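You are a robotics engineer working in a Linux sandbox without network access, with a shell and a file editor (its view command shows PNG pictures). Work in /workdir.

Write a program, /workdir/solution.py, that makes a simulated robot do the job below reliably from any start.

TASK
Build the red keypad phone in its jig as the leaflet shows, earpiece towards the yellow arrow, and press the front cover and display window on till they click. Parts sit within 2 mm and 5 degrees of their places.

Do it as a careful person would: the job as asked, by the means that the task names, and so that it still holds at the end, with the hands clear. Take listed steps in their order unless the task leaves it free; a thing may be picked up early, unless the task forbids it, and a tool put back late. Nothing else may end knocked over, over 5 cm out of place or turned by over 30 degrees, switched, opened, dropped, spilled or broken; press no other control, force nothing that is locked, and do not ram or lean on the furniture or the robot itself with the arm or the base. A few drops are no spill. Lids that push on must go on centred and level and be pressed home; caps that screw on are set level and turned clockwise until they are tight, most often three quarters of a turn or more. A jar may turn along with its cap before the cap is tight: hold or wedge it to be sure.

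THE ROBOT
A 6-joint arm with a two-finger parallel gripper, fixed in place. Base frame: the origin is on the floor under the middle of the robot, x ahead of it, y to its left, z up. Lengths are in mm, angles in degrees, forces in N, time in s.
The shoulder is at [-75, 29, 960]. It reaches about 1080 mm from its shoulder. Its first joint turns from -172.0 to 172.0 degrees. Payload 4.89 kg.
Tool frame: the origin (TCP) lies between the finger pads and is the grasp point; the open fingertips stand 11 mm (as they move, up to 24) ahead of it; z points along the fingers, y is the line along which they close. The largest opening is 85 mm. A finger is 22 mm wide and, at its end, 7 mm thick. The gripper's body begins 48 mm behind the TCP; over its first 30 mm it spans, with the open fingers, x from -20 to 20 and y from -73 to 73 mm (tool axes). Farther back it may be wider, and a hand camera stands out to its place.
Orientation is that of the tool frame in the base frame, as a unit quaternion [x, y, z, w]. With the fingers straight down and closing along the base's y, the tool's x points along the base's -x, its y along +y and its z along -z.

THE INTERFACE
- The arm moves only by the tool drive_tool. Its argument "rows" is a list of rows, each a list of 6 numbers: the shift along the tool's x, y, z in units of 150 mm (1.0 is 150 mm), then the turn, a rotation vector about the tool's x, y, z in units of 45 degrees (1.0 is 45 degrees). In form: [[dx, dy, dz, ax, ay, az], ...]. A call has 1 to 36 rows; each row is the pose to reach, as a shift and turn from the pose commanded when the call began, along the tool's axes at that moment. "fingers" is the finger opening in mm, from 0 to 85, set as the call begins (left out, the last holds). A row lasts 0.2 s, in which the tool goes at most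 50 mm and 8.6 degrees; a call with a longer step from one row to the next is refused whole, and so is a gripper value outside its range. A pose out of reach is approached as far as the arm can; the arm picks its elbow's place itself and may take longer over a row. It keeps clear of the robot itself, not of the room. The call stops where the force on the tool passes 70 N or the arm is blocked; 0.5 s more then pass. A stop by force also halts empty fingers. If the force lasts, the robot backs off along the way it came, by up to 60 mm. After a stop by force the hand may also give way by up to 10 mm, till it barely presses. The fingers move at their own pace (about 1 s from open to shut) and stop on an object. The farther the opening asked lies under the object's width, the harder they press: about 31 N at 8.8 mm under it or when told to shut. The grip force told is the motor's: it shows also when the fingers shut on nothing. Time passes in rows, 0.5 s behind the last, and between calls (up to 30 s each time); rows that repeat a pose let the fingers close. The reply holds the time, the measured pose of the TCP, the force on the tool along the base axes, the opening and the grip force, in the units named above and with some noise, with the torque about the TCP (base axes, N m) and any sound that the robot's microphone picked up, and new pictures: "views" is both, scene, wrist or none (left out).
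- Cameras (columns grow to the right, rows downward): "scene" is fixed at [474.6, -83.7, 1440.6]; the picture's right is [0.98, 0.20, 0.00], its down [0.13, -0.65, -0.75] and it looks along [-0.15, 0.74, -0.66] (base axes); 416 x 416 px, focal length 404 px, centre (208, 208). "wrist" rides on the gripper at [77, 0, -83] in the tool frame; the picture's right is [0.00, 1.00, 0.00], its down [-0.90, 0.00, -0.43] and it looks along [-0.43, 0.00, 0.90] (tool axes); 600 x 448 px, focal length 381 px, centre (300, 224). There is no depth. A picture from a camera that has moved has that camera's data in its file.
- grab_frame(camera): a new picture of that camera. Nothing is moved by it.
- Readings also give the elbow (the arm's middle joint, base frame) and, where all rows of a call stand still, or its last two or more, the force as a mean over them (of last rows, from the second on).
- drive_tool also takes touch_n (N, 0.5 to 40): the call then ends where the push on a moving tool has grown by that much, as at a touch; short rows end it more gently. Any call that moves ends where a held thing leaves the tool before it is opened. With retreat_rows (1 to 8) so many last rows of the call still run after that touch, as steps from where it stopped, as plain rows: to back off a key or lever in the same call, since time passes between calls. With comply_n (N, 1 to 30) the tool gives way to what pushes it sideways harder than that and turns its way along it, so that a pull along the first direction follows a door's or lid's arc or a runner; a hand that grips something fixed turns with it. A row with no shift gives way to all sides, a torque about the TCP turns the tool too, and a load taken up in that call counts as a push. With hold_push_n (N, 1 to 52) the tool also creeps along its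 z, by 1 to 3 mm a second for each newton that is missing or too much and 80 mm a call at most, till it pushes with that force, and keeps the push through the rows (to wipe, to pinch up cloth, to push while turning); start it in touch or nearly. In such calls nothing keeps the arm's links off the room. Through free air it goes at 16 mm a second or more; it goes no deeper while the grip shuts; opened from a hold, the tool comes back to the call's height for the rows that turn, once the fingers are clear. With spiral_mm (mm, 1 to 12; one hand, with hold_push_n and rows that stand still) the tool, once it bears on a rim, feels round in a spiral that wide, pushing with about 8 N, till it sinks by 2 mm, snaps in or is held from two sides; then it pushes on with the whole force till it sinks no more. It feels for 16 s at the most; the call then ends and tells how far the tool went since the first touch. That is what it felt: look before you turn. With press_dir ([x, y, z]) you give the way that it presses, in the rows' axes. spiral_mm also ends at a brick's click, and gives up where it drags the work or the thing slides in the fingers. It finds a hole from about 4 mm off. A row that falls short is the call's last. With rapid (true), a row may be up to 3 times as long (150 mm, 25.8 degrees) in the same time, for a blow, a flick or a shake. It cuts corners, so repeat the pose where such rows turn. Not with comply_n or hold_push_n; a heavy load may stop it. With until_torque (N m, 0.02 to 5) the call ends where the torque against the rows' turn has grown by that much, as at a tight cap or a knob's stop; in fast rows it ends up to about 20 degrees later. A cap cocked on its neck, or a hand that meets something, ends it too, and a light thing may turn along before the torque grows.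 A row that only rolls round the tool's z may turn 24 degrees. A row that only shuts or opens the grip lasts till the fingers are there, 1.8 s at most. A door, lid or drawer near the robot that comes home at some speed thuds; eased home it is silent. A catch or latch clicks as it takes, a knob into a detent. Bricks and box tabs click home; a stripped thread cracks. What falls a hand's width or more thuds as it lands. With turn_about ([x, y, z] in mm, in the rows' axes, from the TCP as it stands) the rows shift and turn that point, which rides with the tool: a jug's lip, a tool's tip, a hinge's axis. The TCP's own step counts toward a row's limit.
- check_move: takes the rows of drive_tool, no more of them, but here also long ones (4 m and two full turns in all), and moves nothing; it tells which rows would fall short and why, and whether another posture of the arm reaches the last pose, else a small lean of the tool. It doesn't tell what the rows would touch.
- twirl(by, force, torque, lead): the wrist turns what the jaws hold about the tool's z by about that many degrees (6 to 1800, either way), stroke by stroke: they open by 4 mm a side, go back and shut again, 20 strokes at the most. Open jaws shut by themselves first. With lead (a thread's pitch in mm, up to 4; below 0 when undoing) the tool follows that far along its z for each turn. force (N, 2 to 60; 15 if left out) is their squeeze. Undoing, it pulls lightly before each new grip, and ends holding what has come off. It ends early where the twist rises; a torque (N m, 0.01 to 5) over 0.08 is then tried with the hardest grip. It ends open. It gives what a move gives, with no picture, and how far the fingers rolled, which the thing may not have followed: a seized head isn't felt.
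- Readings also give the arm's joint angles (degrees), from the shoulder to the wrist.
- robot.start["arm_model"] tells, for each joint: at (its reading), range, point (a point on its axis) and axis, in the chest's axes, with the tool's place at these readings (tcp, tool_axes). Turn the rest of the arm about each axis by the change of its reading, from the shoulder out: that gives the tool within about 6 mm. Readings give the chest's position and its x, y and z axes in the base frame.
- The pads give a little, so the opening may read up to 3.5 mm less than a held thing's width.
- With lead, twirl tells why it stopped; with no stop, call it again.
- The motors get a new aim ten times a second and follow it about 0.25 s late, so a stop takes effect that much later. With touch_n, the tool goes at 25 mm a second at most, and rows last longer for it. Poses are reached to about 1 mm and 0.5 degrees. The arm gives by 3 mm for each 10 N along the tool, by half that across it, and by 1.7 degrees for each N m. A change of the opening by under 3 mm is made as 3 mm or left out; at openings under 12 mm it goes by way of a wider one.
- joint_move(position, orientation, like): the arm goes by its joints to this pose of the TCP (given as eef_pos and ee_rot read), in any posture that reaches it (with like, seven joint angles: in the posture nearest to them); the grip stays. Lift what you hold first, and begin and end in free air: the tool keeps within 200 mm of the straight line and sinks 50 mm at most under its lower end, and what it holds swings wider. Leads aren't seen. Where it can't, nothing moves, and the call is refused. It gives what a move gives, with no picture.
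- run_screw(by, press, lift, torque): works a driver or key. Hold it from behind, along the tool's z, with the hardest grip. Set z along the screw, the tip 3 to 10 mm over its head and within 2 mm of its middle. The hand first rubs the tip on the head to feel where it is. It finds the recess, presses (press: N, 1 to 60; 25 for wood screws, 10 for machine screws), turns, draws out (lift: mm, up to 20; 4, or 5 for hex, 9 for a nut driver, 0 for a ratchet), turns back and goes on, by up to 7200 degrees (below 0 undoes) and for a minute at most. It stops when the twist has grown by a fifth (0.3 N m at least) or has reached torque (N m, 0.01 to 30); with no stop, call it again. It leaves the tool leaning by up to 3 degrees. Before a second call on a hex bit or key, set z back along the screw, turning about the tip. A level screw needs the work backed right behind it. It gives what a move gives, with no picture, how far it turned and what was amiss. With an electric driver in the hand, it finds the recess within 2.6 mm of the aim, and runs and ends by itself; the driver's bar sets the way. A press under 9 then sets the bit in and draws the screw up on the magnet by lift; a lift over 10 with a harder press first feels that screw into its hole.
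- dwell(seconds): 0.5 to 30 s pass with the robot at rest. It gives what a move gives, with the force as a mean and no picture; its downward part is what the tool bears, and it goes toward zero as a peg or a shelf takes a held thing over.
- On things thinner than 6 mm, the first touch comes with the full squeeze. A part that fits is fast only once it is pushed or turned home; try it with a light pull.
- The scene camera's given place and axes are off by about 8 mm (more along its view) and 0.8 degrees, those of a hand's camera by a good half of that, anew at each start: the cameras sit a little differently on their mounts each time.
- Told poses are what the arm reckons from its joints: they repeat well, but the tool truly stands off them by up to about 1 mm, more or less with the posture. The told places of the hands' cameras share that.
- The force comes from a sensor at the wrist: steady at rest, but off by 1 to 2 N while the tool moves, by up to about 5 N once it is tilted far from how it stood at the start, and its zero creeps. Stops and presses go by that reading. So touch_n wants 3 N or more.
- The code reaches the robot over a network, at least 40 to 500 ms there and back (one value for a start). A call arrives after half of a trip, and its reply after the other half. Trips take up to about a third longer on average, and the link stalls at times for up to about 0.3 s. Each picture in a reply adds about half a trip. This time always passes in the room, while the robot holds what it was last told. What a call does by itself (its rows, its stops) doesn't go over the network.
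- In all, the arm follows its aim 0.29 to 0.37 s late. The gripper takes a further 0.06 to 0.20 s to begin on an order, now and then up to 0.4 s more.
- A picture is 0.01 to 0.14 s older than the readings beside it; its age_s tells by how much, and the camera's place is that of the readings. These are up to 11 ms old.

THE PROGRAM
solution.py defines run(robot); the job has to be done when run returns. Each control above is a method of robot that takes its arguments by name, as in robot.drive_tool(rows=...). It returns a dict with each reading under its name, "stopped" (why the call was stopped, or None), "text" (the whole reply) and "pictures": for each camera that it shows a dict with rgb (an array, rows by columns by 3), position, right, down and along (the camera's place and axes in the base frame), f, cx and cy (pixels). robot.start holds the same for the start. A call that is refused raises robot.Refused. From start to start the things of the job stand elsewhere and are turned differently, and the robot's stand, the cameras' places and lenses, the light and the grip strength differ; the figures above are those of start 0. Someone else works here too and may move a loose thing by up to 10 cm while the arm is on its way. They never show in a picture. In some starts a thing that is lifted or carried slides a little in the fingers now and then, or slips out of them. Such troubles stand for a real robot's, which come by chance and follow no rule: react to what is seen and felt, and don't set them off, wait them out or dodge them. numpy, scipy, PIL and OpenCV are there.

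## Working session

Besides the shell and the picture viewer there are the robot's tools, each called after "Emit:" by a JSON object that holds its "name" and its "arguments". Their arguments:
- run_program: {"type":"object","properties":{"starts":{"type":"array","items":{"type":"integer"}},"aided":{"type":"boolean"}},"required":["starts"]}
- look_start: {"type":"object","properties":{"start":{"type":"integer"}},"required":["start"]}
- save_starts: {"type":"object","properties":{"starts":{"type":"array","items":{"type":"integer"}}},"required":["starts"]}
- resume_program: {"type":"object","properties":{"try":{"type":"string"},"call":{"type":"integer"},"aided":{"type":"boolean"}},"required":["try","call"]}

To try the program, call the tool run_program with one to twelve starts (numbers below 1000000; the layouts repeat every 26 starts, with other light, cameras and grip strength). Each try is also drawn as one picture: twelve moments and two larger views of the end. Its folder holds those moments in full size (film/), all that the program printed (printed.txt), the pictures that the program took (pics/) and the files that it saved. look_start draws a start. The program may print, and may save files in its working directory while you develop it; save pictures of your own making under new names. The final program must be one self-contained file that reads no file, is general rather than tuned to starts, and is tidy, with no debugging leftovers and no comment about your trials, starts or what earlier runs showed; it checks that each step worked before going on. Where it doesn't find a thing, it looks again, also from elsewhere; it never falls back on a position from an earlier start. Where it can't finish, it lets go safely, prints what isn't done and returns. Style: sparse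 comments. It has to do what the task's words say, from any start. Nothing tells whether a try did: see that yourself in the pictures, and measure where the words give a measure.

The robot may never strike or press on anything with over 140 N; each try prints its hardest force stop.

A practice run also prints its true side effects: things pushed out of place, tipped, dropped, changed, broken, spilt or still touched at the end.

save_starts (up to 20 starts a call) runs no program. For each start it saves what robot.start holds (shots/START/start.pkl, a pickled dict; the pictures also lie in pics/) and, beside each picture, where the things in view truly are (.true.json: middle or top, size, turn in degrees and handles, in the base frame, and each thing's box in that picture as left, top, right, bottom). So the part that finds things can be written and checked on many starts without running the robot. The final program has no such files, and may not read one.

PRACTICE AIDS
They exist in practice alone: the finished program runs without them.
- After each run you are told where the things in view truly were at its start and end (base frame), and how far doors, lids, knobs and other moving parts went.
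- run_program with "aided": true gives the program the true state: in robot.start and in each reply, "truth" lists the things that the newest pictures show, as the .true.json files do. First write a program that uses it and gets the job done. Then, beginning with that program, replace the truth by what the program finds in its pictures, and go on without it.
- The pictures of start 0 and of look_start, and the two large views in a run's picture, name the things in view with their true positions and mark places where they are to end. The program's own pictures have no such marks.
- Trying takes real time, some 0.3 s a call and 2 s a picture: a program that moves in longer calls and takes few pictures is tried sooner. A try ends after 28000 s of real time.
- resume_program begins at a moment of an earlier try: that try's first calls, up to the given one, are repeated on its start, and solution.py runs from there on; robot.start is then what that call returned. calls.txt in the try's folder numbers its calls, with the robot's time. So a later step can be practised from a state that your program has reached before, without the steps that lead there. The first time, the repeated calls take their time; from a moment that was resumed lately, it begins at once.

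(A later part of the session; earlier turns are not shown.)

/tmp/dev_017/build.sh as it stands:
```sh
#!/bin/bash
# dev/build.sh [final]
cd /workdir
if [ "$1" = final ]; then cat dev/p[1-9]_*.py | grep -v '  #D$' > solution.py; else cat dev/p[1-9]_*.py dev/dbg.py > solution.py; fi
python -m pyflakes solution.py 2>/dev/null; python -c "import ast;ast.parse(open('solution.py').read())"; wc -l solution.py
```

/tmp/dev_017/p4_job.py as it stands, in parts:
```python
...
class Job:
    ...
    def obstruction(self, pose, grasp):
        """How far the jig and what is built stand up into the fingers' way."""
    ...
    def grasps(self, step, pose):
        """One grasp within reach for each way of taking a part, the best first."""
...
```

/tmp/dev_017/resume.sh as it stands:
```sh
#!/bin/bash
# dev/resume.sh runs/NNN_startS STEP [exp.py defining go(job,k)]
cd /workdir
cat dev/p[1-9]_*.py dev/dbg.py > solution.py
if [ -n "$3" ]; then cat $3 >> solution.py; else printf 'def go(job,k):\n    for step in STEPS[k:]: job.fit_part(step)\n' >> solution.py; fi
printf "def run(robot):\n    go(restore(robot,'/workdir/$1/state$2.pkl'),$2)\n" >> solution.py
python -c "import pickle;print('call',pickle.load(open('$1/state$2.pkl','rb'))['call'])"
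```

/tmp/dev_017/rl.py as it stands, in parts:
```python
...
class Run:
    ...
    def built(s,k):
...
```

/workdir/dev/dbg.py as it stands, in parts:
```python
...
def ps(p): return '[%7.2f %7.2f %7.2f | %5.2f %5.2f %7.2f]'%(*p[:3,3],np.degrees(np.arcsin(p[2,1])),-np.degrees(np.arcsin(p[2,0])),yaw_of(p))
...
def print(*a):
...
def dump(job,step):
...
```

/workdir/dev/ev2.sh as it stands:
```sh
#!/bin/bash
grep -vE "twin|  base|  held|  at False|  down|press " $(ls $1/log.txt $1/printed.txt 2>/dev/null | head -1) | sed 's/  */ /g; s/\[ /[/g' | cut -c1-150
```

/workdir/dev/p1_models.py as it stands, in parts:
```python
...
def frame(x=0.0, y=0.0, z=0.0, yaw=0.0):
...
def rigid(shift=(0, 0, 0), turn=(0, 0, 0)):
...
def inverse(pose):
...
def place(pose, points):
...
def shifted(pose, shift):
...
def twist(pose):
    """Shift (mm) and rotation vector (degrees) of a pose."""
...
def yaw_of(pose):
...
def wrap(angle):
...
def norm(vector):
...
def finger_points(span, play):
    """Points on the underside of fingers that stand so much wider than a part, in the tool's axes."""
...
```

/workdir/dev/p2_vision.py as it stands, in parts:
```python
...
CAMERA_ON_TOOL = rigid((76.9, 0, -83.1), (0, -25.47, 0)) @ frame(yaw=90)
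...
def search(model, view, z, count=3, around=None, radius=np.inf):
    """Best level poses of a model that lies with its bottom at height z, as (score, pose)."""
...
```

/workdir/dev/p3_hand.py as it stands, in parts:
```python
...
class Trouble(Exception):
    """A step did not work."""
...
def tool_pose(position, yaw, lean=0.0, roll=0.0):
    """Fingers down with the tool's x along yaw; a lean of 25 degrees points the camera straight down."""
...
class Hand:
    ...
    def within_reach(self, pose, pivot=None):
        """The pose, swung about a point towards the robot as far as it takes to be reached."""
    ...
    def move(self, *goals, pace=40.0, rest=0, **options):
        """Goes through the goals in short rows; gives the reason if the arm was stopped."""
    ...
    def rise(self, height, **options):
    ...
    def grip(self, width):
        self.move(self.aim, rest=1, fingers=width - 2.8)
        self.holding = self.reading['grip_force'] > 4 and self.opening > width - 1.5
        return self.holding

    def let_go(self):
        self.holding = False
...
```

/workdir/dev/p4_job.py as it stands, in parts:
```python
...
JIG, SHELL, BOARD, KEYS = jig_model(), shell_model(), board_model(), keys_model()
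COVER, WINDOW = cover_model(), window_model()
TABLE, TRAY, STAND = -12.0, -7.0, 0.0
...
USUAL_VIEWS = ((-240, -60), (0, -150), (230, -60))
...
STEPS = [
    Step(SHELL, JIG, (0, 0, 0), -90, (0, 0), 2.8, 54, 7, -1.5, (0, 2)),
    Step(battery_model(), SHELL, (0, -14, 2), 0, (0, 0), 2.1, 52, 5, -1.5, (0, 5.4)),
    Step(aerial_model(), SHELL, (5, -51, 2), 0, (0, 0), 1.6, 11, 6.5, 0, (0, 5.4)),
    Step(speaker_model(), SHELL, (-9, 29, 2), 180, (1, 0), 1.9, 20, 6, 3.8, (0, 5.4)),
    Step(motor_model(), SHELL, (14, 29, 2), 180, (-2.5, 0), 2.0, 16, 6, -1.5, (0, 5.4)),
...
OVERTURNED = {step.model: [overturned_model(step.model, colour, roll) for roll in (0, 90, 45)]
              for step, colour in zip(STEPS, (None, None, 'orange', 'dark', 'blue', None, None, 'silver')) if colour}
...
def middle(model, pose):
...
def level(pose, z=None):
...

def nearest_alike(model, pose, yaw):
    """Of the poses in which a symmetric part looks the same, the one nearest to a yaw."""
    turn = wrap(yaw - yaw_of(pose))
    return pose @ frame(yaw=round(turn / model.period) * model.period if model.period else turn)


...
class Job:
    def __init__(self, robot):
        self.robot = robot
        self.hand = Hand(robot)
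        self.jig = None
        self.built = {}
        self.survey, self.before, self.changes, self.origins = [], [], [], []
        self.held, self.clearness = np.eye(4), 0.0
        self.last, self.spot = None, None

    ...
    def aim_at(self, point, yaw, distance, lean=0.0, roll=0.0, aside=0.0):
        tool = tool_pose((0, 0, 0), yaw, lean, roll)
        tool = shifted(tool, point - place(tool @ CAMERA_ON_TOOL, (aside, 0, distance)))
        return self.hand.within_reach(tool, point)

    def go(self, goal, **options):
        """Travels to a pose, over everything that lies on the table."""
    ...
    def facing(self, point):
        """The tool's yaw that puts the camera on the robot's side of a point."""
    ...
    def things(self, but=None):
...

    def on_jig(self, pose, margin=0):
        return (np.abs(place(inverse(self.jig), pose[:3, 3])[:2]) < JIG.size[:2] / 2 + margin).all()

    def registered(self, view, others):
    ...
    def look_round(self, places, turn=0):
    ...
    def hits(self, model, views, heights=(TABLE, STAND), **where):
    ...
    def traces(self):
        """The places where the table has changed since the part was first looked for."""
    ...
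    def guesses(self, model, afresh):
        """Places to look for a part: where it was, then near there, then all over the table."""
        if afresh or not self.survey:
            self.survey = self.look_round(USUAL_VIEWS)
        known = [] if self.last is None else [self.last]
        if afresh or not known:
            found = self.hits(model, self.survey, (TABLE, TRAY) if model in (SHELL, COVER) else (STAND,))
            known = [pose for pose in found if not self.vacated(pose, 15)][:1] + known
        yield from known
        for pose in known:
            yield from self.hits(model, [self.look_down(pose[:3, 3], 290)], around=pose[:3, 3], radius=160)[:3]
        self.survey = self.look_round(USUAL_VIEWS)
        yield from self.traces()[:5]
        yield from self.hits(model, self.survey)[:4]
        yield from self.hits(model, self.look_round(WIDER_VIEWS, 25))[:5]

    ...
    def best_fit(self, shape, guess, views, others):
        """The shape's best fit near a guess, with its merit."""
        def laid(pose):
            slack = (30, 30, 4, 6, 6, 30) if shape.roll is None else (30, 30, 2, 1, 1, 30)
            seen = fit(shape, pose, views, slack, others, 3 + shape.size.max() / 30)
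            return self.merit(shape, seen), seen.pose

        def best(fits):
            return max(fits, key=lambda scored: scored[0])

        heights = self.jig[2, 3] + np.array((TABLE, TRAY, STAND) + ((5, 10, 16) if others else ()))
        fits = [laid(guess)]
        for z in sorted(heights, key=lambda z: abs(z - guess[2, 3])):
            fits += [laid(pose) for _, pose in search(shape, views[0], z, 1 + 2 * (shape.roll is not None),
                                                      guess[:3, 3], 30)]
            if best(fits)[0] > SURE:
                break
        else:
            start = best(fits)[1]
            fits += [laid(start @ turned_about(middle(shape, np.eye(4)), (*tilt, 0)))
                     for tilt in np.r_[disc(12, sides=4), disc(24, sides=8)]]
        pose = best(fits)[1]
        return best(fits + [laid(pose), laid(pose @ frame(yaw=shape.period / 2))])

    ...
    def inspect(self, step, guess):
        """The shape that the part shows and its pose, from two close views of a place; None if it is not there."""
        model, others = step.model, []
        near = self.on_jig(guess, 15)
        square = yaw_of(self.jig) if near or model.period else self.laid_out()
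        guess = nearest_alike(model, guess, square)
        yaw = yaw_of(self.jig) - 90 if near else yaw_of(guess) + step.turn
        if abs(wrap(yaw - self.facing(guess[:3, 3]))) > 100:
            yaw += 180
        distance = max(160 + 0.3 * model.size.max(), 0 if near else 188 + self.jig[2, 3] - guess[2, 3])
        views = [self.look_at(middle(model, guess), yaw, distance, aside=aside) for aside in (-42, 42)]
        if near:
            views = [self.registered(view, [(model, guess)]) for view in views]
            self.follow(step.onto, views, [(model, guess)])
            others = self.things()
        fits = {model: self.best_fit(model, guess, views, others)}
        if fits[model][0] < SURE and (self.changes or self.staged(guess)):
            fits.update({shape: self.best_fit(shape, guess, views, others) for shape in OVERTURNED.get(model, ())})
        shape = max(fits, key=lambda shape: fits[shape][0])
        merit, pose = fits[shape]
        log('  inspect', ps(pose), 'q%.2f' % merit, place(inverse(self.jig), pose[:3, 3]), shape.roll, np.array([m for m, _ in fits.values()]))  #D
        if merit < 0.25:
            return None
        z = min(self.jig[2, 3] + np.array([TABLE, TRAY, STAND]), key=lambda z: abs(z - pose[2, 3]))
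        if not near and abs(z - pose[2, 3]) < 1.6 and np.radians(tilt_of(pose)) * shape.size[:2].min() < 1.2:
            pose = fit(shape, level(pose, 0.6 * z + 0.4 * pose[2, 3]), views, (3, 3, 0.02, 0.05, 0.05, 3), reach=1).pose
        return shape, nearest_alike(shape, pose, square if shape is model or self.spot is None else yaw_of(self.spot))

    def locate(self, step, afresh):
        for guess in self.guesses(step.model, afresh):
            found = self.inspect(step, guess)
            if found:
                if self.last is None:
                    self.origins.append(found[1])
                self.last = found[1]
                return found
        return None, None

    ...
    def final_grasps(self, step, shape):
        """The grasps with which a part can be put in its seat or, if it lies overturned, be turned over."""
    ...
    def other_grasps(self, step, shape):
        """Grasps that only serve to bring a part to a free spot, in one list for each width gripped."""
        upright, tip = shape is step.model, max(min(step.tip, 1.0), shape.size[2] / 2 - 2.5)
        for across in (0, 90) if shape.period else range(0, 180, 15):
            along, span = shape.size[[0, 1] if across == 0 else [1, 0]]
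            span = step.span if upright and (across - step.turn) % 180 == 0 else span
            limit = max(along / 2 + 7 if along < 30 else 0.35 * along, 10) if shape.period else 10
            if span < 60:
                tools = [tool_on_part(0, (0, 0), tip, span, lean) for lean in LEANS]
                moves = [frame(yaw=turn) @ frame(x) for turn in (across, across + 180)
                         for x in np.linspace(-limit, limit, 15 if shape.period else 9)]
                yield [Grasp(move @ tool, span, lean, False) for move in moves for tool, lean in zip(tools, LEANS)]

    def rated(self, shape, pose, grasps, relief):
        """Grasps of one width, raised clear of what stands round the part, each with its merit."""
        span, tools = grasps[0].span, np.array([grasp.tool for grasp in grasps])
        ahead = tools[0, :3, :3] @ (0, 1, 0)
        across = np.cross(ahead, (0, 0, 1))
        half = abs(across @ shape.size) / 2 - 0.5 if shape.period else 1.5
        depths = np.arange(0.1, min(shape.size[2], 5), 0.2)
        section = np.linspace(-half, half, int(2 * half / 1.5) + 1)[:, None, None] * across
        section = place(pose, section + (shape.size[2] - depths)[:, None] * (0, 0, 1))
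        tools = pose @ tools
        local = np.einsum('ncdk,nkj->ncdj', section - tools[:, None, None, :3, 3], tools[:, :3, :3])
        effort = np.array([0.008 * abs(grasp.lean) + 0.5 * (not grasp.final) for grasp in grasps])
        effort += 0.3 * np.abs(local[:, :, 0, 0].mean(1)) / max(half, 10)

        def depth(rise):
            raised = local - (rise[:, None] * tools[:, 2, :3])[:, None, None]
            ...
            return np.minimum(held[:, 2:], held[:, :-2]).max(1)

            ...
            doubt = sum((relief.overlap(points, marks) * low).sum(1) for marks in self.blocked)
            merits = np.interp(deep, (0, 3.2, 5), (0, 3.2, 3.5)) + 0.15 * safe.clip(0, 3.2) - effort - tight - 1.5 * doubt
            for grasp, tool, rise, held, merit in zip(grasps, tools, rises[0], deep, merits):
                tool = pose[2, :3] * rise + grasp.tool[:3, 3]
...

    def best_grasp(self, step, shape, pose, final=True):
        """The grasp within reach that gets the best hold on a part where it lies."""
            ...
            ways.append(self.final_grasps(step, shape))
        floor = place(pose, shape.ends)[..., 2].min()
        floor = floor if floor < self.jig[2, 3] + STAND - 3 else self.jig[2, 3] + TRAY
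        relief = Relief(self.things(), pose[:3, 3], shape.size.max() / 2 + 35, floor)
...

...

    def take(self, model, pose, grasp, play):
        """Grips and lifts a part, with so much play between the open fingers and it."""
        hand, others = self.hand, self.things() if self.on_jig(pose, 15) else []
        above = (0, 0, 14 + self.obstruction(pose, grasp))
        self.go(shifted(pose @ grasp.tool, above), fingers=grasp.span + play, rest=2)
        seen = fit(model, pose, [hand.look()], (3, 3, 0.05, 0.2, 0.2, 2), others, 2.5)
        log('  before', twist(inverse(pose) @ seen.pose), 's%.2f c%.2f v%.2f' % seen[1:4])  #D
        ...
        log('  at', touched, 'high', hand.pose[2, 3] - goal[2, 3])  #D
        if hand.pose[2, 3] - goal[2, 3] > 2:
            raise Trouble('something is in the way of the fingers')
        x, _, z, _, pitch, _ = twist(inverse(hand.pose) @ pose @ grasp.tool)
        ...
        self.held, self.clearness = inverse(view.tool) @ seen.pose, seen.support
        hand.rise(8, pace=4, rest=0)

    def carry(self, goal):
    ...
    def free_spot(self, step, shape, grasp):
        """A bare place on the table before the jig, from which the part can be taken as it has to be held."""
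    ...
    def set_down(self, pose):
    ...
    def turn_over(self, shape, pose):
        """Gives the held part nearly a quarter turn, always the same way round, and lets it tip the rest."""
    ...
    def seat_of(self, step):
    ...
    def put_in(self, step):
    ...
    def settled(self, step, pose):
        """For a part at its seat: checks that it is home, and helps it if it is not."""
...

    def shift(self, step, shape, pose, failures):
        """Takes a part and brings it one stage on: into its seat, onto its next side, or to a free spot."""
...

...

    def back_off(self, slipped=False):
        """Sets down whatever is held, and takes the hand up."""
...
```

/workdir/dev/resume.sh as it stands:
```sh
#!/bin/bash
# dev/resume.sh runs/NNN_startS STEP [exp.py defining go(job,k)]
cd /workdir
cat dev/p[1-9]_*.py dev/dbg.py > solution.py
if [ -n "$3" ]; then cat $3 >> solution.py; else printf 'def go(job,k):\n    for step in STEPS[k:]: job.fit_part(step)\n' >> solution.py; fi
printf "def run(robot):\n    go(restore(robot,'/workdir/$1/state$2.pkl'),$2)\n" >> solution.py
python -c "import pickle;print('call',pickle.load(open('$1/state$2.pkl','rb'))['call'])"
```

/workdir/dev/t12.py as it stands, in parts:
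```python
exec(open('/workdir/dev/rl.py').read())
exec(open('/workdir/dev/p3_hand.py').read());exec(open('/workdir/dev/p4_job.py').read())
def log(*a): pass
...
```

```bash
cd /workdir; python - <<'E'
p='dev/p3_hand.py';s=open(p).read()
s=s.replace("""        self.move(self.aim, rest=1, fingers=width - 2.8)
        self.holding = self.reading['grip_force'] > 4 and self.opening > width - 1.5
""","""        self.move(self.aim, rest=1, fingers=width - 2.8)
        if width - 2.3 < self.opening < width - 1:
            self.move(self.aim, rest=1, fingers=width - 6)
        self.holding = self.reading['grip_force'] > 4 and self.opening > width - 3
""")
open(p,'w').write(s)
p='dev/p4_job.py';s=open(p).read()
def rep(a,b):
    global s
    assert s.count(a)==1,(s.count(a),a)
    s=s.replace(a,b)
rep("""        upright, tip = shape is step.model, max(min(step.tip, 1.0), shape.size[2] / 2 - 2.5)
        for across in (0, 90) if shape.period else range(0, 180, 15):
            along, span = shape.size[[0, 1] if across == 0 else [1, 0]]
            span = step.span if upright and (across - step.turn) % 180 == 0 else span
""","""        size, tip = shape.size[:2], max(1.0, shape.size[2] / 2 - 2.5)
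        if shape is step.model:
            size = size + step.span - size[int(step.turn % 180 == 0)]
            tip = step.tip if shape.size[2] > 7 else min(step.tip, 1.0)
        for across in (0, 90) if shape.period else range(0, 180, 15):
            along, span = size if across == 0 else size[::-1]
""")
rep("        floor = place(pose, shape.ends)[..., 2].min()\n","        floor = pose[2, 3] - np.abs(pose[2, :2]) @ shape.size[:2] / 2\n")
rep('''    def take(self, model, pose, grasp, play):
        """Grips and lifts a part, with so much play between the open fingers and it."""
        hand, others = self.hand, self.things() if self.on_jig(pose, 15) else []
        above = (0, 0, 14 + self.obstruction(pose, grasp))
        self.go(shifted(pose @ grasp.tool, above), fingers=grasp.span + play, rest=2)
''','''    def take(self, model, pose, grasp):
        hand, others = self.hand, self.things() if self.on_jig(pose, 15) else []
        above = (0, 0, 19 - min(grasp.depth, 5))
        self.go(shifted(pose @ grasp.tool, above), fingers=grasp.span + grasp.play, rest=2)
''')
rep("        if hand.pose[2, 3] - goal[2, 3] > 2:\n","        if hand.pose[2, 3] - goal[2, 3] > max(1.3, grasp.depth - 2):\n")
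rep("        hand.rise(8, pace=4, rest=0)\n","        hand.rise(8, pace=4, rest=0, touch_n=15)\n")
a=s.index("    def shift(self");b=s.index("    def back_off(")
s=s[:a]+'''    def shift(self, step, shape, pose, final=True):
        """Takes a part and brings it one stage on: into its seat, onto its next side, or to a free spot."""
        grasp = self.best_grasp(step, shape, pose, final)
        points = place(pose @ grasp.tool, finger_points(grasp.span, grasp.play))
        self.blocked.append(points[points[:, 2] < points[:, 2].min() + 3])
        spot = None if grasp.final else self.free_spot(step, shape, grasp)
        self.take(shape, pose, grasp)
        if not grasp.final:
            self.set_down(spot)
        elif shape is step.model:
            self.put_in(step)
        else:
            self.turn_over(shape, pose)
        self.blocked = []

    def uncover(self, pose):
        """Sets the cover aside, if a part that is lost or can't be gripped may lie in one of its openings."""
        step = next(step for step in STEPS if step.model is COVER)
        for guess in self.hits(COVER, self.survey, (TRAY,))[:1]:
            _, cover = self.inspect(step, guess)
            if cover is not None and (pose is None or lies_within(COVER, cover, pose)):
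                self.hints = [cover @ frame(y=y) for y in (23.5, -23.5)]
                self.shift(step, COVER, cover, final=False)
                self.last, self.spot = self.hints[0] if pose is None else pose, None
                return True
        return False

    def fit_part(self, step):
        """Brings one part home, from wherever it lies or comes to lie."""
        log('==', step.model.name); dump(self, step)  #D
        self.last, self.spot = None, None
        self.before, self.changes, self.hints, self.blocked = [], [], [], []
        self.final_grasps(step, step.model)
        if step.model in OVERTURNED:
            self.before = self.survey = self.look_round(USUAL_VIEWS)
        failures = nudges = 0
        for _ in range(28):
            try:
                shape, pose = self.locate(step, failures % 4 == 3)
                hidden = (pose is None or failures == 2) and step.model.size.max() < 41 and not self.hints
                if hidden and COVER not in self.built and self.uncover(pose):
                    continue
                if pose is None:
                    break
                off = twist(inverse(self.seat_of(step)) @ pose)
                if shape is step.model and norm(off[:2]) < 4.5 and abs(off[5]) < 15 and nudges < 3:
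                    if self.settled(step, pose):
                        self.built[shape] = level(pose, self.seat_of(step)[2, 3])
                        return
                    nudges += 1
                    if step.touch:
                        continue
                nudges = 0
                self.shift(step, shape, pose)
                failures = 0
            except Trouble as trouble:
                print('%s: %s' % (step.model.name, trouble))
                log('  TROUBLE', ps(self.hand.pose))  #D
                failures += 1
                self.back_off(isinstance(trouble, Slip))
        raise Trouble('the %s could not be fitted' % step.model.name)

'''+s[b:]
rep("""        if merit < 0.25:
            return None
""","""        if merit < 0.25:
            return None, None
""")
rep('''from two close views of a place; None if it is not there."""''','''from two close views of a place, if it is there."""''')
rep("""            found = self.inspect(step, guess)
            if found:
                if self.last is None:
                    self.origins.append(found[1])
                self.last = found[1]
                return found
""","""            shape, pose = self.inspect(step, guess)
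            if shape:
                if self.last is None:
                    self.origins.append(pose)
                self.last = pose
                return shape, pose
""")
rep("        yield from self.traces()[:5]\n","        yield from self.hints + self.traces()[:5]\n")
rep("""    def on_jig(self, pose, margin=0):
        return (np.abs(place(inverse(self.jig), pose[:3, 3])[:2]) < JIG.size[:2] / 2 + margin).all()
""","""    def on_jig(self, pose, margin=0):
        return lies_within(JIG, self.jig, pose, margin)
""")
rep("""def nearest_alike(""","""def lies_within(model, where, pose, margin=0):
    return (np.abs(place(inverse(where), pose[:3, 3])[:2]) < model.size[:2] / 2 + margin).all()


def nearest_alike(""")
rep("        self.survey, self.before, self.changes, self.origins = [], [], [], []\n","        self.survey, self.before, self.changes = [], [], []\n        self.origins, self.hints, self.blocked = [], [], []\n")
rep("np.array((TABLE, TRAY, STAND) + ((5, 10, 16) if others else ()))","np.array((TABLE, TRAY, STAND, 5) + ((10, 16) if others else ()))")
open(p,'w').write(s)
E
dev/build.sh
cat > dev/t14.py <<'E'
exec(open('/workdir/dev/rl.py').read())
exec(open('/workdir/dev/p3_hand.py').read());exec(open('/workdir/dev/p4_job.py').read())
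import time
np.set_printoptions(precision=1,suppress=True)
def log(*a): print(*[('%.1f'%x if isinstance(x,float) else x) for x in a],end=' ')
class R: pass
def mk(name,k):
    st=pickle.load(open(f'/workdir/runs/{name}/state{k}.pkl','rb'))
    r=R();r.start=pickle.load(open('/workdir/shots/0/start.pkl','rb'))
    job=Job(r);job.jig=st['jig'];job.hand.table=740
    nm={s.model.name:s.model for s in STEPS};job.built={nm[n]:p for n,p in st['built'].items()}
    return job
def case(name,k,x,y,z,yaw,roll=None,tilt=(0,0,0),n=1):
    job=mk(name,k);step=STEPS[k];shape=step.model if roll is None else OVERTURNED[step.model][roll]
    pose=job.jig@frame(x,y,z,yaw)@rigid(turn=tilt)
    for i in range(n):
        print(shape.name[:8],(x,y,z),end='');t=time.process_time()
        g=job.best_grasp(step,shape,pose);print('%.1fs'%(time.process_time()-t))
        p=place(pose@g.tool,finger_points(g.span,g.play));job.blocked.append(p[p[:,2]<p[:,2].min()+3])
if __name__=='__main__':
  for k in range(11): case('023_start20',k,-200,-60,0 if k not in (0,9) else -7,5)
  case('024_start6',2,-61.9,-60.6,-12,81,n=4)
  case('024_start6',3,13,30.3,4.86,0,n=3)
  case('024_start6',3,3.7,49.45,2,0,0,n=2)
  case('024_start15',4,56.4,-26.5,-12,78,0,n=3)
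  case('024_start9',5,-71.5,-5.8,-3.7,6,tilt=(-.5,-8.2,0),n=2)
  case('024_start9',5,-24,-139,-12,90,n=2)
E
python dev/t14.py
```

```text
1532 solution.py
back she (-200, -60, -7)  grasp m3.98 [  0.    0.  -22.8] yaw -90.0 54 0 True 11 5.0 1.2s
battery (-200, -60, 0)  grasp m3.71 [  0.    0.  -22.5] yaw 0.0 52 0 True 11 3.4 1.1s
aerial b (-200, -60, 0)  grasp m3.78 [  0.   0. -26.] yaw 0.0 11 0 True 11 3.8 0.8s
loudspea (-200, -60, 0)  grasp m3.68 [  1.    0.  -26.1] yaw 180.0 20 0 True 11 3.4 2.3s
shaker m (-200, -60, 0)  grasp m3.64 [ -2.5   0.  -26.3] yaw 180.0 16 0 True 11 3.4 0.8s
circuit  (-200, -60, 0)  grasp m3.81 [  0.    0.  -19.6] yaw -90.0 48 0 True 11 4.0 1.2s
display (-200, -60, 0)  grasp m3.71 [  0.    0.  -23.4] yaw -90.0 38 0 True 11 3.4 1.0s
earpiece (-200, -60, 0)  grasp m3.34 [  0.   -3.8 -25.2] yaw -90.0 16 0 True 11 3.0 0.7s
key mat (-200, -60, 0)  grasp m3.88 [  0.    0.  -25.8] yaw -90.0 38.8 0 True 11 4.4 1.1s
front co (-200, -60, -7)  grasp m3.98 [  0.    0.  -23.5] yaw -90.0 54 0 True 11 5.0 1.6s
display  (-200, -60, 0)  grasp m3.45 [  0.    0.  -22.5] yaw -90.0 40 0 True 11 3.0 1.0s
aerial b (-61.9, -60.6, -12)  grasp m3.22 [ -0.   -5.4 -24.8] yaw 90.0 26.0 0 False 11 4.4 0.8s
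aerial b (-61.9, -60.6, -12)  grasp m2.15 [ -0.   -0.4 -26.9] yaw 90.0 26.0 16 False 6 3.4 0.9s
aerial b (-61.9, -60.6, -12)  grasp m1.04 [  0.  -10.7 -24.8] yaw -90.0 26.0 0 False 11 4.4 1.1s
aerial b (-61.9, -60.6, -12)  grasp m0.49 [ -0.   -2.2 -26.9] yaw 90.0 26.0 16 False 11 3.2 1.1s
loudspea (13, 30.3, 4.86)  grasp m2.73 [  1.   -0.  -27.3] yaw 180.0 20 0 True 11 2.4 2.4s
loudspea (13, 30.3, 4.86)  grasp m2.41 [ -0.  -0. -27.] yaw -90.0 20.0 0 False 11 2.6 2.6s
loudspea (13, 30.3, 4.86)  grasp m1.42 [  1.6  -0.9 -27.3] yaw 30.0 20.0 12 False 3 3.0 2.8s
loudspea (3.7, 49.45, 2)  grasp m-0.50 [ -0.  -0. -35.] yaw 45.0 20.0 0 False 11 0.0 2.2s
loudspea (3.7, 49.45, 2)  grasp m-0.57 [ -0.   -0.  -30.1] yaw 135.0 20.0 0 False 11 0.0 2.2s
shaker m (56.4, -26.5, -12)  grasp m1.41 [ -0.    9.8 -27.6] yaw 90.0 15.8 0 False 11 2.2 0.7s
shaker m (56.4, -26.5, -12)  grasp m-0.09 [ -0.    9.8 -27.6] yaw 90.0 15.8 0 False 11 2.2 0.8s
shaker m (56.4, -26.5, -12)  grasp m-0.68 [ -0.   -7.8 -38.3] yaw 90.0 15.8 -20 False 11 0.0 0.8s
circuit  (-71.5, -5.8, -3.7)  grasp m3.36 [  0.3  24.  -22. ] yaw -90.0 48 0 True 3 3.2 1.2s
circuit  (-71.5, -5.8, -3.7)  grasp m3.25 [  0.4   0.  -22.2] yaw -90.0 48 0 True 3 3.0 1.3s
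circuit  (-24, -139, -12)  grasp m3.78 [  0.   -0.  -21.4] yaw -90.0 48 0 True 11 3.8 1.3s
circuit  (-24, -139, -12)  grasp m3.66 [  0.   24.  -21.4] yaw -90.0 48 0 True 11 3.8 1.3s
```

```bash
cd /workdir; python - <<'E'
p='dev/p4_job.py';s=open(p).read()
def rep(a,b):
    global s
    assert s.count(a)==1,(s.count(a),a)
    s=s.replace(a,b)
rep("max(1.0, shape.size[2] / 2 - 2.5)","max(0.5, shape.size[2] / 2 - 2.5)")
rep("else min(step.tip, 1.0)","else min(step.tip, 0.5)")
rep("""            merits = np.interp(deep, (0, 3.2, 5), (0, 3.2, 3.5)) + 0.15 * safe.clip(0, 3.2) - effort - tight - 1.5 * doubt
""","""            merits = np.interp(deep, (0, 2, 3, 5), (-12, 1, 3.2, 3.6)) + 0.15 * safe.clip(0, 3) - effort - tight - doubt
""")
open(p,'w').write(s)
E
python dev/t14.py | cut -c1-120
```

```text
back she (-200, -60, -7)  grasp m4.05 [  0.    0.  -22.8] yaw -90.0 54 0 True 11 5.0 1.1s
battery (-200, -60, 0)  grasp m3.73 [  0.    0.  -22.5] yaw 0.0 52 0 True 11 3.4 1.1s
aerial b (-200, -60, 0)  grasp m3.81 [  0.   0. -26.] yaw 0.0 11 0 True 11 3.8 0.8s
loudspea (-200, -60, 0)  grasp m3.70 [  1.    0.  -26.1] yaw 180.0 20 0 True 11 3.4 1.9s
shaker m (-200, -60, 0)  grasp m3.65 [ -2.5   0.  -26.3] yaw 180.0 16 0 True 11 3.4 0.6s
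circuit  (-200, -60, 0)  grasp m3.85 [  0.    0.  -19.6] yaw -90.0 48 0 True 11 4.0 1.1s
display (-200, -60, 0)  grasp m3.73 [  0.    0.  -23.4] yaw -90.0 38 0 True 11 3.4 0.9s
earpiece (-200, -60, 0)  grasp m3.54 [  0.   -3.8 -25.2] yaw -90.0 16 0 True 11 3.0 0.7s
key mat (-200, -60, 0)  grasp m3.93 [  0.    0.  -25.8] yaw -90.0 38.8 0 True 11 4.4 0.9s
front co (-200, -60, -7)  grasp m4.05 [  0.    0.  -23.5] yaw -90.0 54 0 True 11 5.0 1.3s
display  (-200, -60, 0)  grasp m3.65 [  0.    0.  -22.5] yaw -90.0 40 0 True 11 3.0 0.9s
aerial b (-61.9, -60.6, -12)  grasp m3.35 [ -0.   -5.4 -24.3] yaw 90.0 26.0 0 False 11 4.8 0.7s
aerial b (-61.9, -60.6, -12)  grasp m2.48 [ -0.   -0.4 -26.4] yaw 90.0 26.0 16 False 6 3.8 0.8s
aerial b (-61.9, -60.6, -12)  grasp m1.84 [  0.  -10.7 -24.3] yaw -90.0 26.0 0 False 11 4.8 0.9s
aerial b (-61.9, -60.6, -12)  grasp m1.40 [  0.   -0.9 -26.8] yaw -90.0 26.0 -24 False 11 3.0 1.0s
loudspea (13, 30.3, 4.86)  grasp m2.49 [  1.6  -0.9 -27.3] yaw 30.0 20.0 12 False 3 3.0 2.0s
loudspea (13, 30.3, 4.86)  grasp m2.18 [ -0.  -0. -27.] yaw 120.0 20.0 0 False 11 2.6 2.3s
loudspea (13, 30.3, 4.86)  grasp m1.87 [ -6.8  -3.9 -26.1] yaw -30.0 20.0 40 False 3 3.0 2.6s
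loudspea (3.7, 49.45, 2)  grasp m-9.30 [  3.4   5.9 -28.7] yaw 120.0 20.0 36 False 3 0.6 1.8s
loudspea (3.7, 49.45, 2)  grasp m-10.30 [  3.4   5.9 -28.7] yaw 120.0 20.0 36 False 3 0.6 2.2s
shaker m (56.4, -26.5, -12)  grasp m0.65 [ -0.    9.8 -27.6] yaw 90.0 15.8 0 False 11 2.2 0.7s
shaker m (56.4, -26.5, -12)  grasp m-0.35 [ -0.    9.8 -27.6] yaw 90.0 15.8 0 False 11 2.2 0.8s
shaker m (56.4, -26.5, -12)  grasp m-1.35 [ -0.    9.8 -27.6] yaw 90.0 15.8 0 False 11 2.2 0.9s
circuit  (-71.5, -5.8, -3.7)  grasp m3.45 [  0.4   0.  -22.2] yaw -90.0 48 0 True 3 3.0 1.1s
circuit  (-71.5, -5.8, -3.7)  grasp m3.37 [  0.3  24.  -22. ] yaw -90.0 48 0 True 3 3.2 1.1s
circuit  (-24, -139, -12)  grasp m3.81 [  0.   -0.  -21.4] yaw -90.0 48 0 True 11 3.8 1.0s
circuit  (-24, -139, -12)  grasp m3.69 [  0.   24.  -21.4] yaw -90.0 48 0 True 11 3.8 1.0s
```

```bash
cd /workdir; python - <<'E'
p='dev/p4_job.py';s=open(p).read()
def rep(a,b):
    global s
    assert s.count(a)==1,(s.count(a),a)
    s=s.replace(a,b)
rep("""        effort = np.array([0.008 * abs(grasp.lean) + 0.5 * (not grasp.final) for grasp in grasps])
        effort += 0.3 * np.abs(local[:, :, 0, 0].mean(1)) / max(half, 10)
""","""        effort = 0.008 * np.abs([grasp.lean for grasp in grasps]) + 0.3 * np.abs(local[:, :, 0, 0].mean(1)) / max(half, 10)
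""")
rep("""            merits = np.interp(deep, (0, 2, 3, 5), (-12, 1, 3.2, 3.6)) + 0.15 * safe.clip(0, 3) - effort - tight - doubt
""","""            merits = np.interp(deep, (0, 2, 3, 5), (-12, 1, 3.2, 3.6)) + 0.15 * safe.clip(0, 3) - effort - tight - doubt
            merits += grasps[0].final * np.where(rises[0] < 0.3, 1.2, 0.5)
""")
open(p,'w').write(s)
E
cat > dev/x6.py <<'E'
def go(job,k):
    old=job.survey; real=job.guesses; job.hand.holding=False; job.hand.aim=job.hand.pose; job.hand.rise(30)
    where=level(job.hand.pose,job.jig[2,3])
    def first(model,afresh):
        job.guesses=real; job.last=where
        if model in OVERTURNED: job.before=old
        return real(model,afresh)
    job.guesses=first
    for step in STEPS[k:k+N]:
        try: job.fit_part(step)
        except Trouble as t: print('FAILED',t); return
    print('done')
N=1
E
grep -A3 DROP runs/024_start15/log.txt | tail -4 | cut -c1-100; grep -A3 DROP runs/024_start12/log.txt | tail -4| cut -c1-100;  grep -A3 DROP runs/024_start6/log.txt | tail -4| cut -c1-100; grep -E "TROUBLE" runs/024_start9/log.txt | sed -n 5,9p; dev/resume.sh runs/024_start12 4 dev/x6.py
```

```text
c323 p113   DROP [61.12 -0.53 22.03 -6.   -2.16 -2.17]
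shaker motor: it slipped on purpose
c325 p113   TROUBLE [ 438.20  625.60  799.70 | -5.80  2.17  132.63]
c331 p115     base [-0.11  0.02 -0.04 -0.01 -0.   -0.02] s0.60 c0.53 v0.79
c231 p82   DROP [104.27   1.13  21.96  15.1  -12.41   1.45]
shaker motor: it slipped on purpose
c233 p82   TROUBLE [ 494.90  698.80  798.30 | 14.99 12.51  134.59]
c240 p84   inspect [ 478.93  732.31  737.60 | -4.65  7.74   45.06] q0.08 [ 61.41   7.13 -13.68] None
c422 p137   DROP [13.2  29.65 21.99 -3.54  6.32 -6.01]
loudspeaker: it slipped on purpose
c424 p137   TROUBLE [ 465.00  639.70  801.00 | -3.93 -6.63  128.70]
c430 p139     base [ 0.03 -0.25  0.09  0.   -0.    0.05] s0.65 c0.53 v0.80
c388 p128   TROUBLE [ 448.00  743.90  795.90 |  2.65  2.20 -131.49]
c404 p132   TROUBLE [ 445.20  748.80  773.70 | -8.06 -0.42 -128.95]
c420 p136   TROUBLE [ 445.80  749.90  778.00 | -8.57 -0.06 -130.17]
c435 p139   TROUBLE [ 446.30  750.20  770.90 | -8.52 -0.07 -131.45]
c450 p142   TROUBLE [ 446.20  750.50  771.00 | -8.93  0.11 -132.93]
call 214
```

Emit:
{"name": "resume_program", "arguments": {"try": "024_start12", "call": 233}}

```text
start 12: the program ran to its end; ended at 1185 s after 260 calls; force stops 0; side effects: none; picture: runs/025_start12/film.png
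truly, at the start (base frame, mm): red back shell middle [361.0, 630.0, 746.0], turned 61.0 degrees; small white battery middle [184.0, 921.0, 755.0], turned -29.0 degrees; round loudspeaker middle [620.0, 586.0, 755.0], turned -43.0 degrees; orange aerial block middle [148.0, 855.0, 755.0], turned -29.0 degrees; blue shaker motor middle [586.0, 550.0, 755.0], turned -43.0 degrees; long green circuit board middle [229.0, 850.0, 754.0], turned -29.0 degrees; small display middle [542.0, 603.0, 754.0], turned -43.0 degrees; silver earpiece middle [131.0, 824.0, 754.0], turned -29.0 degrees; rubber key mat middle [599.0, 664.0, 756.0], turned -43.0 degrees; red front cover middle [511.0, 686.0, 749.0], turned -43.0 degrees; display window middle [664.0, 627.0, 754.0], turned -43.0 degrees; left phone parts board middle [235.0, 847.0, 746.0], turned -29.0 degrees
truly, at the end (base frame, mm): red back shell middle [431.0, 771.0, 758.0], turned -45.0 degrees; small white battery middle [421.0, 762.0, 757.0], turned -45.0 degrees; orange aerial block middle [399.0, 732.0, 757.0], turned -45.0 degrees; long green circuit board middle [229.0, 850.0, 754.0], turned -29.0 degrees; small display middle [542.0, 603.0, 754.0], turned -43.0 degrees; silver earpiece middle [131.0, 824.0, 754.0], turned -29.0 degrees; rubber key mat middle [599.0, 664.0, 756.0], turned -43.0 degrees; red front cover middle [511.0, 686.0, 749.0], turned -43.0 degrees; display window middle [664.0, 627.0, 754.0], turned -43.0 degrees; left phone parts board middle [235.0, 847.0, 746.0], turned -29.0 degrees; green swab tube middle [125.0, 1003.0, 777.0], turned -43.0 degrees; blue pump cap middle [177.0, 1022.0, 753.0], turned -45.0 degrees; short dust brush middle [72.0, 1031.0, 782.0], turned -45.0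 degrees; white spray pump middle [137.0, 1062.0, 758.0], turned -45.0 degrees; square cleaner bottle middle [90.0, 1101.0, 785.0], turned -45.0 degrees; pink tray middle [279.0, 1220.0, 750.0], turned -45.0 degrees
shaker motor: the fingers missed it
shaker motor: something is in the way of the fingers
shaker motor: the fingers missed it
FAILED the shaker motor could not be fitted
```

```bash
cd /workdir; dev/ev2.sh runs/025_start12 | grep -vE "TROUBLE|resync" | sed -E 's/inspect \[[^]]*\]/insp/' | cut -c1-140 | head -50
```

```text
c1 p0 == shaker motor
c11 p5 insp q0.07 [59.48 -6.2 -11.81] None [0.07]
c13 p6 hits [(0.33, [-13.0, -8.0, -12.0]), (0.33, [184.0, 53.0, -12.0]), (0.33, [197.0, 53.0, -12.0]), (0.32, [194.0, 61.0, -0.0]), (0.32, [
c17 p8 insp q0.10 [-3.09 -12.93 8.71] None [0.1]
c21 p10 insp q0.08 [192.9 65.51 -4.27] None [0.08]
c27 p13 traces [(5.1, [264.0, 8.0, -0.0]), (4.9, [-10.0, 28.0, 0.0]), (4.4, [-11.0, 29.0, 0.0]), (3.3, [266.0, -42.0, -0.0]), (2.3, [6.0, -3
c31 p15 insp q0.07 [264.43 6.35 -11.17] None [0.07 0.03 0.03 0.03]
c35 p17 insp q0.13 [-3.3 -6.51 2.84] None [0.13 0.03 0.04 0.03]
c39 p19 insp q0.08 [266.23 -48.07 -3.98] None [0.08 0.03 0.03 0.03]
c43 p21 insp q0.11 [-2.39 -18.86 8.61] None [0.11 0.03 0.03 0.03]
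c47 p23 insp q0.11 [-1.42 -28.61 4.21] None [0.11 0.04 0.03 0.03]
c47 p23 hits [(0.32, [-19.0, -6.0, -12.0]), (0.32, [206.0, 40.0, -12.0]), (0.31, [-10.0, -14.0, 0.0]), (0.3, [-18.0, 0.0, -12.0]), (0.3, [-3
c51 p25 insp q0.17 [-0.08 -10.04 1.38] None [0.17 0.03 0.02 0.02]
c55 p27 insp q0.06 [195.24 48.62 -4.28] None [0.06 0.03 0.04 0.03]
c59 p29 insp q0.14 [-2.95 -11.66 3.02] None [0.14 0. 0. 0. ]
c63 p31 insp q0.07 [57.29 -8.09 -5.61] None [0.07 0.02 0.06 0.02]
c77 p38 hits [(0.32, [-6.0, -13.0, 0.0]), (0.32, [200.0, 43.0, -12.0]), (0.31, [188.0, 53.0, -12.0]), (0.31, [-10.0, -12.0, -12.0]), (0.31, 
c81 p40 insp q0.18 [-0.63 -10.48 1.99] None [0.18 0.03 0.04 0.03]
c85 p42 insp q0.08 [193.14 56.17 2.36] None [0.08 0.04 0.03 0.03]
c89 p44 insp q0.06 [195.44 67.33 -12.61] None [0.06 0.03 0.03 0.03]
c93 p46 insp q0.08 [-178.85 -87.57 -2.87] None [0.08 0.03 0.03 0.03]
c98 p48 insp q0.07 [-451.45 0.64 1.55] 90 [0.06 0.05 0.07 0.07]
c98 p48 hits [(0.59, [-0.0, 6.0, -7.0]), (0.44, [117.0, -5.0, -7.0]), (0.37, [-4.0, 3.0, -7.0]), (0.3, [117.0, -8.0, -7.0]), (0.28, [-2.0, -
c102 p50 insp q0.37 [-0.91 2.88 -3.11] None [0.37]
c102 p50 grasp m-12.00 [-0.25 0.15 -31.94] yaw -90.00 54.00 0 False 11 0.00
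c104 p51 spot [25. -140. -12. 0. -0. 90.] 0.01
c106 p52 before [0.1 -0.01 -0.01 -0.05 -0.05 0.01] s0.52 c0.65 v0.55
c109 p52 missed 51.50 1.90
shaker motor: the fingers missed it
c115 p54 insp q0.28 [101.35 18.36 -6.57] 90 [0.07 0.22 0.28 0.2 ]
c115 p54 grasp m4.05 [0. 0. -26.25] yaw 0.00 5.40 0 False 11 5.00
c117 p55 spot [0. -165. -12. 0. 0. 50.] 0.02
c120 p56 before [-1.86 -0.62 0. -0.01 -0. 0.25] s0.38 c0.68 v0.92
c122 p56 at True high 6.30
shaker motor: something is in the way of the fingers
c129 p58 insp q0.27 [105.84 13.83 -0.96] 90 [0.09 0.2 0.27 0.2 ]
c129 p58 grasp m3.72 [-0. 0. -26.23] yaw 90.00 15.80 0 False 11 5.00
c131 p59 spot [0. -165. -12. 0. 0. 50.] 0.02
c133 p60 before [-0.27 -0.19 -0. -0.02 -0. 0.04] s0.40 c0.63 v0.83
c136 p60 missed 12.90 0.00
shaker motor: the fingers missed it
c144 p63 hits [(0.31, [-10.0, -13.0, 0.0]), (0.31, [0.0, -10.0, 0.0]), (0.31, [-5.0, -6.0, 0.0]), (0.3, [-5.0, -13.0, 0.0]), (0.3, [193.0, 5
c148 p65 insp q0.12 [-4.99 -20.85 2.03] None [0.12 0.03 0.04 0.03]
c152 p67 insp q0.20 [106.74 14.46 -0.82] 0 [0.08 0.2 0.2 0.2 ]
c154 p68 hits [(0.32, [-9.0, -10.0, -12.0]), (0.31, [-2.0, -8.0, 0.0]), (0.31, [2.0, -7.0, -12.0]), (0.31, [2.0, -25.0, -12.0]), (0.3, [-6.0
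c158 p70 insp q0.11 [-4.29 -19.07 4. ] None [0.11 0.01 0.01 0.02]
c162 p72 insp q0.10 [1.18 -17.89 13.3 ] None [0.1 0.02 0.04 0.03]
c164 p73 hits [(0.34, [194.0, 61.0, -0.0]), (0.33, [-14.0, -11.0, -12.0]), (0.33, [197.0, 69.0, -12.0]), (0.33, [-3.0, -5.0, -12.0]), (0.31,
c168 p75 insp q0.08 [193.66 64.05 -2.61] None [0.08 0.03 0.03 0.03]
c172 p77 insp q0.19 [5.63 -11.72 2.02] None [0.19 0.02 0.03 0.03]
```

```bash
cd /workdir; python - <<'E'
p='dev/p4_job.py';s=open(p).read()
def rep(a,b):
    global s
    assert s.count(a)==1,(s.count(a),a)
    s=s.replace(a,b)
rep('''        tool = tool_pose((0, 0, 0), yaw, lean, roll)
        tool = shifted(tool, point - place(tool @ CAMERA_ON_TOOL, (aside, 0, distance)))
        return self.hand.within_reach(tool, point)
''','''        """The tool's pose for a view of a point, from farther off where tall things may stand."""
        tool = tool_pose((0, 0, 0), yaw, lean, roll)
        tool = shifted(tool, point - place(tool @ CAMERA_ON_TOOL, (aside, 0, distance)))
        tool = self.hand.within_reach(tool, point)
        if self.jig is not None and distance < 300:
            ends = place(inverse(self.jig) @ tool, ((0, -50, 12), (0, 50, 12), (95, 0, -65)))
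            if (ends[:, 2] < np.interp(np.hypot(*ends[:, :2].T), (200, 330, 400), (0, 66, 105))).any():
                return self.aim_at(point, yaw, distance + 10, lean, roll, aside)
        return tool
''')
a=s.index("    def uncover(self");b=s.index("    def fit_part(")
s=s[:a]+'''    def uncover(self, pose):
        """Sets the cover aside, if a part that is lost or has fallen may lie in one of its openings."""
        step = next(step for step in STEPS if step.model is COVER)
        for guess in [guess for guess in self.hits(COVER, self.survey, (TRAY,)) if not self.on_jig(guess)][:1]:
            if pose is None or lies_within(COVER, guess, pose) and pose[2, 3] < guess[2, 3] + 6.5:
                _, cover = self.inspect(step, guess)
                if cover is not None:
                    self.shift(step, COVER, cover, final=False)
                    self.hints = [cover @ frame(y=y) for y in (23.5, -23.5)]
                    self.last, self.spot = self.hints[0] if pose is None else pose, None
                    return True
        return False

'''+s[b:]
rep("""                hidden = (pose is None or failures == 2) and step.model.size.max() < 41 and not self.hints
                if hidden and COVER not in self.built and self.uncover(pose):
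""","""                astray = pose is None or failures and not self.on_jig(pose)
                if astray and step.model.size.max() < 41 and not self.hints and self.uncover(pose):
""")
open(p,'w').write(s)
E
cat > dev/t15.py <<'E'
exec(open('/workdir/dev/t14.py').read().split("if __name__")[0])
import glob
for name in sorted(glob.glob('/workdir/runs/023_*'))+['/workdir/runs/022_start21','/workdir/runs/022_start8']:
    job=mk(name.split('/')[-1],0);out=[]
    L=open(name+'/printed.txt').read()
    import re
    for k,blk in enumerate(L.split('==')[1:]):
        m=re.search(r'inspect \[\s*(\S+)\s+(\S+)\s+(\S+) \|\s*(\S+)\s+(\S+)\s+(\S+)\]',blk)
        guess=nearest_alike(STEPS[k].model,frame(*map(float,(m[1],m[2],m[3],m[6]))),-45);model=STEPS[k].model
        yaw=yaw_of(guess)+STEPS[k].turn
        if abs(wrap(yaw-job.facing(guess[:3,3])))>100: yaw+=180
        d=max(160+.3*model.size.max(),188+job.jig[2,3]-guess[2,3]);pt=middle(model,guess)
        out.append(max(round(place(inverse(job.aim_at(pt,yaw,d,aside=a)@CAMERA_ON_TOOL),pt)[2]-d) for a in (-42,42)))
    print(name[-12:],out)
E
python dev/t15.py
```

```text
/023_start13 [0, 0, 0, 10, 10, 0, 10, 30, 0, 0, 40]
/023_start15 [0, 0, 10, 0, 30, 0, 0, 40, 0, 0, 0]
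/023_start16 [0, 0, 0, 0, 0, 0, 0, 20, 0, 0, 20]
/023_start17 [0, 0, 0, 0, 20, 0, 0, 20, 0, 0, 10]
/023_start18 [0, 0, 0, 0, 10, 0, 0, 30, 0, 0, 40]
/023_start20 [0, 0, 0, 0, 0, 0, 0, 40, 0, 0, 20]
/023_start23 [0, 0, 10, 0, 0, 0, 0, 40, 0, 0, 30]
/023_start24 [0, 0, 0, 0, 0, 0, 0, 30, 0, 0, 30]
/022_start21 [0, 0, 0, 0, 0, 0, 0, 20, 0, 0, 30]
s/022_start8 [0, 0, 0, 0, 0, 0, 0, 40, 0, 0, 40]
```

```bash
cd /workdir; sed -i 's/(200, 330, 400), (0, 66, 105))/(200, 330, 410, 440), (0, 66, 70, 105))/' dev/p4_job.py; python dev/t15.py | head -4; dev/resume.sh runs/024_start12 4 dev/x6.py
```

```text
/023_start13 [0, 0, 0, 0, 0, 0, 0, 0, 0, 0, 10]
/023_start15 [0, 0, 0, 0, 0, 0, 0, 0, 0, 0, 0]
/023_start16 [0, 0, 0, 0, 0, 0, 0, 0, 0, 0, 0]
/023_start17 [0, 0, 0, 0, 0, 0, 0, 0, 0, 0, 0]
call 214
```

Emit:
{"name": "resume_program", "arguments": {"try": "024_start12", "call": 233}}

```text
start 12: the program ran to its end; ended at 1433 s after 395 calls; force stops 0; side effects: none; picture: runs/026_start12/film.png
truly, at the start (base frame, mm): red back shell middle [361.0, 630.0, 746.0], turned 61.0 degrees; small white battery middle [184.0, 921.0, 755.0], turned -29.0 degrees; round loudspeaker middle [620.0, 586.0, 755.0], turned -43.0 degrees; orange aerial block middle [148.0, 855.0, 755.0], turned -29.0 degrees; blue shaker motor middle [586.0, 550.0, 755.0], turned -43.0 degrees; long green circuit board middle [229.0, 850.0, 754.0], turned -29.0 degrees; small display middle [542.0, 603.0, 754.0], turned -43.0 degrees; silver earpiece middle [131.0, 824.0, 754.0], turned -29.0 degrees; rubber key mat middle [599.0, 664.0, 756.0], turned -43.0 degrees; red front cover middle [511.0, 686.0, 749.0], turned -43.0 degrees; display window middle [664.0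, 627.0, 754.0], turned -43.0 degrees; left phone parts board middle [235.0, 847.0, 746.0], turned -29.0 degrees
truly, at the end (base frame, mm): red back shell middle [431.0, 771.0, 758.0], turned -45.0 degrees; small white battery middle [422.0, 761.0, 757.0], turned -45.0 degrees; round loudspeaker middle [446.0, 798.0, 757.0], turned -38.0 degrees; orange aerial block middle [399.0, 732.0, 757.0], turned -45.0 degrees; long green circuit board middle [229.0, 850.0, 754.0], turned -29.0 degrees; small display middle [542.0, 603.0, 754.0], turned -43.0 degrees; silver earpiece middle [131.0, 824.0, 754.0], turned -29.0 degrees; rubber key mat middle [599.0, 664.0, 756.0], turned -43.0 degrees; red front cover middle [350.0, 654.0, 744.0], turned 45.0 degrees; display window middle [664.0, 627.0, 754.0], turned -43.0 degrees; left phone parts board middle [235.0, 847.0, 746.0], turned -29.0 degrees; blue pump cap middle [177.0, 1022.0, 753.0], turned -45.0 degrees; green swab tube middle [115.0, 995.0, 777.0], turned -45.0 degrees; white spray pump middle [137.0, 1062.0, 758.0], turned -45.0 degrees; short dust brush middle [72.0, 1031.0, 782.0], turned -45.0 degrees; square cleaner bottle middle [90.0, 1101.0, 785.0], turned -45.0 degrees
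shaker motor: it is no longer where it was seen
shaker motor: the fingers missed it
shaker motor: it is no longer where it was seen
shaker motor: it is no longer where it was seen
shaker motor: the fingers missed it
shaker motor: it is no longer where it was seen
shaker motor: it is no longer where it was seen
FAILED the shaker motor could not be fitted
```

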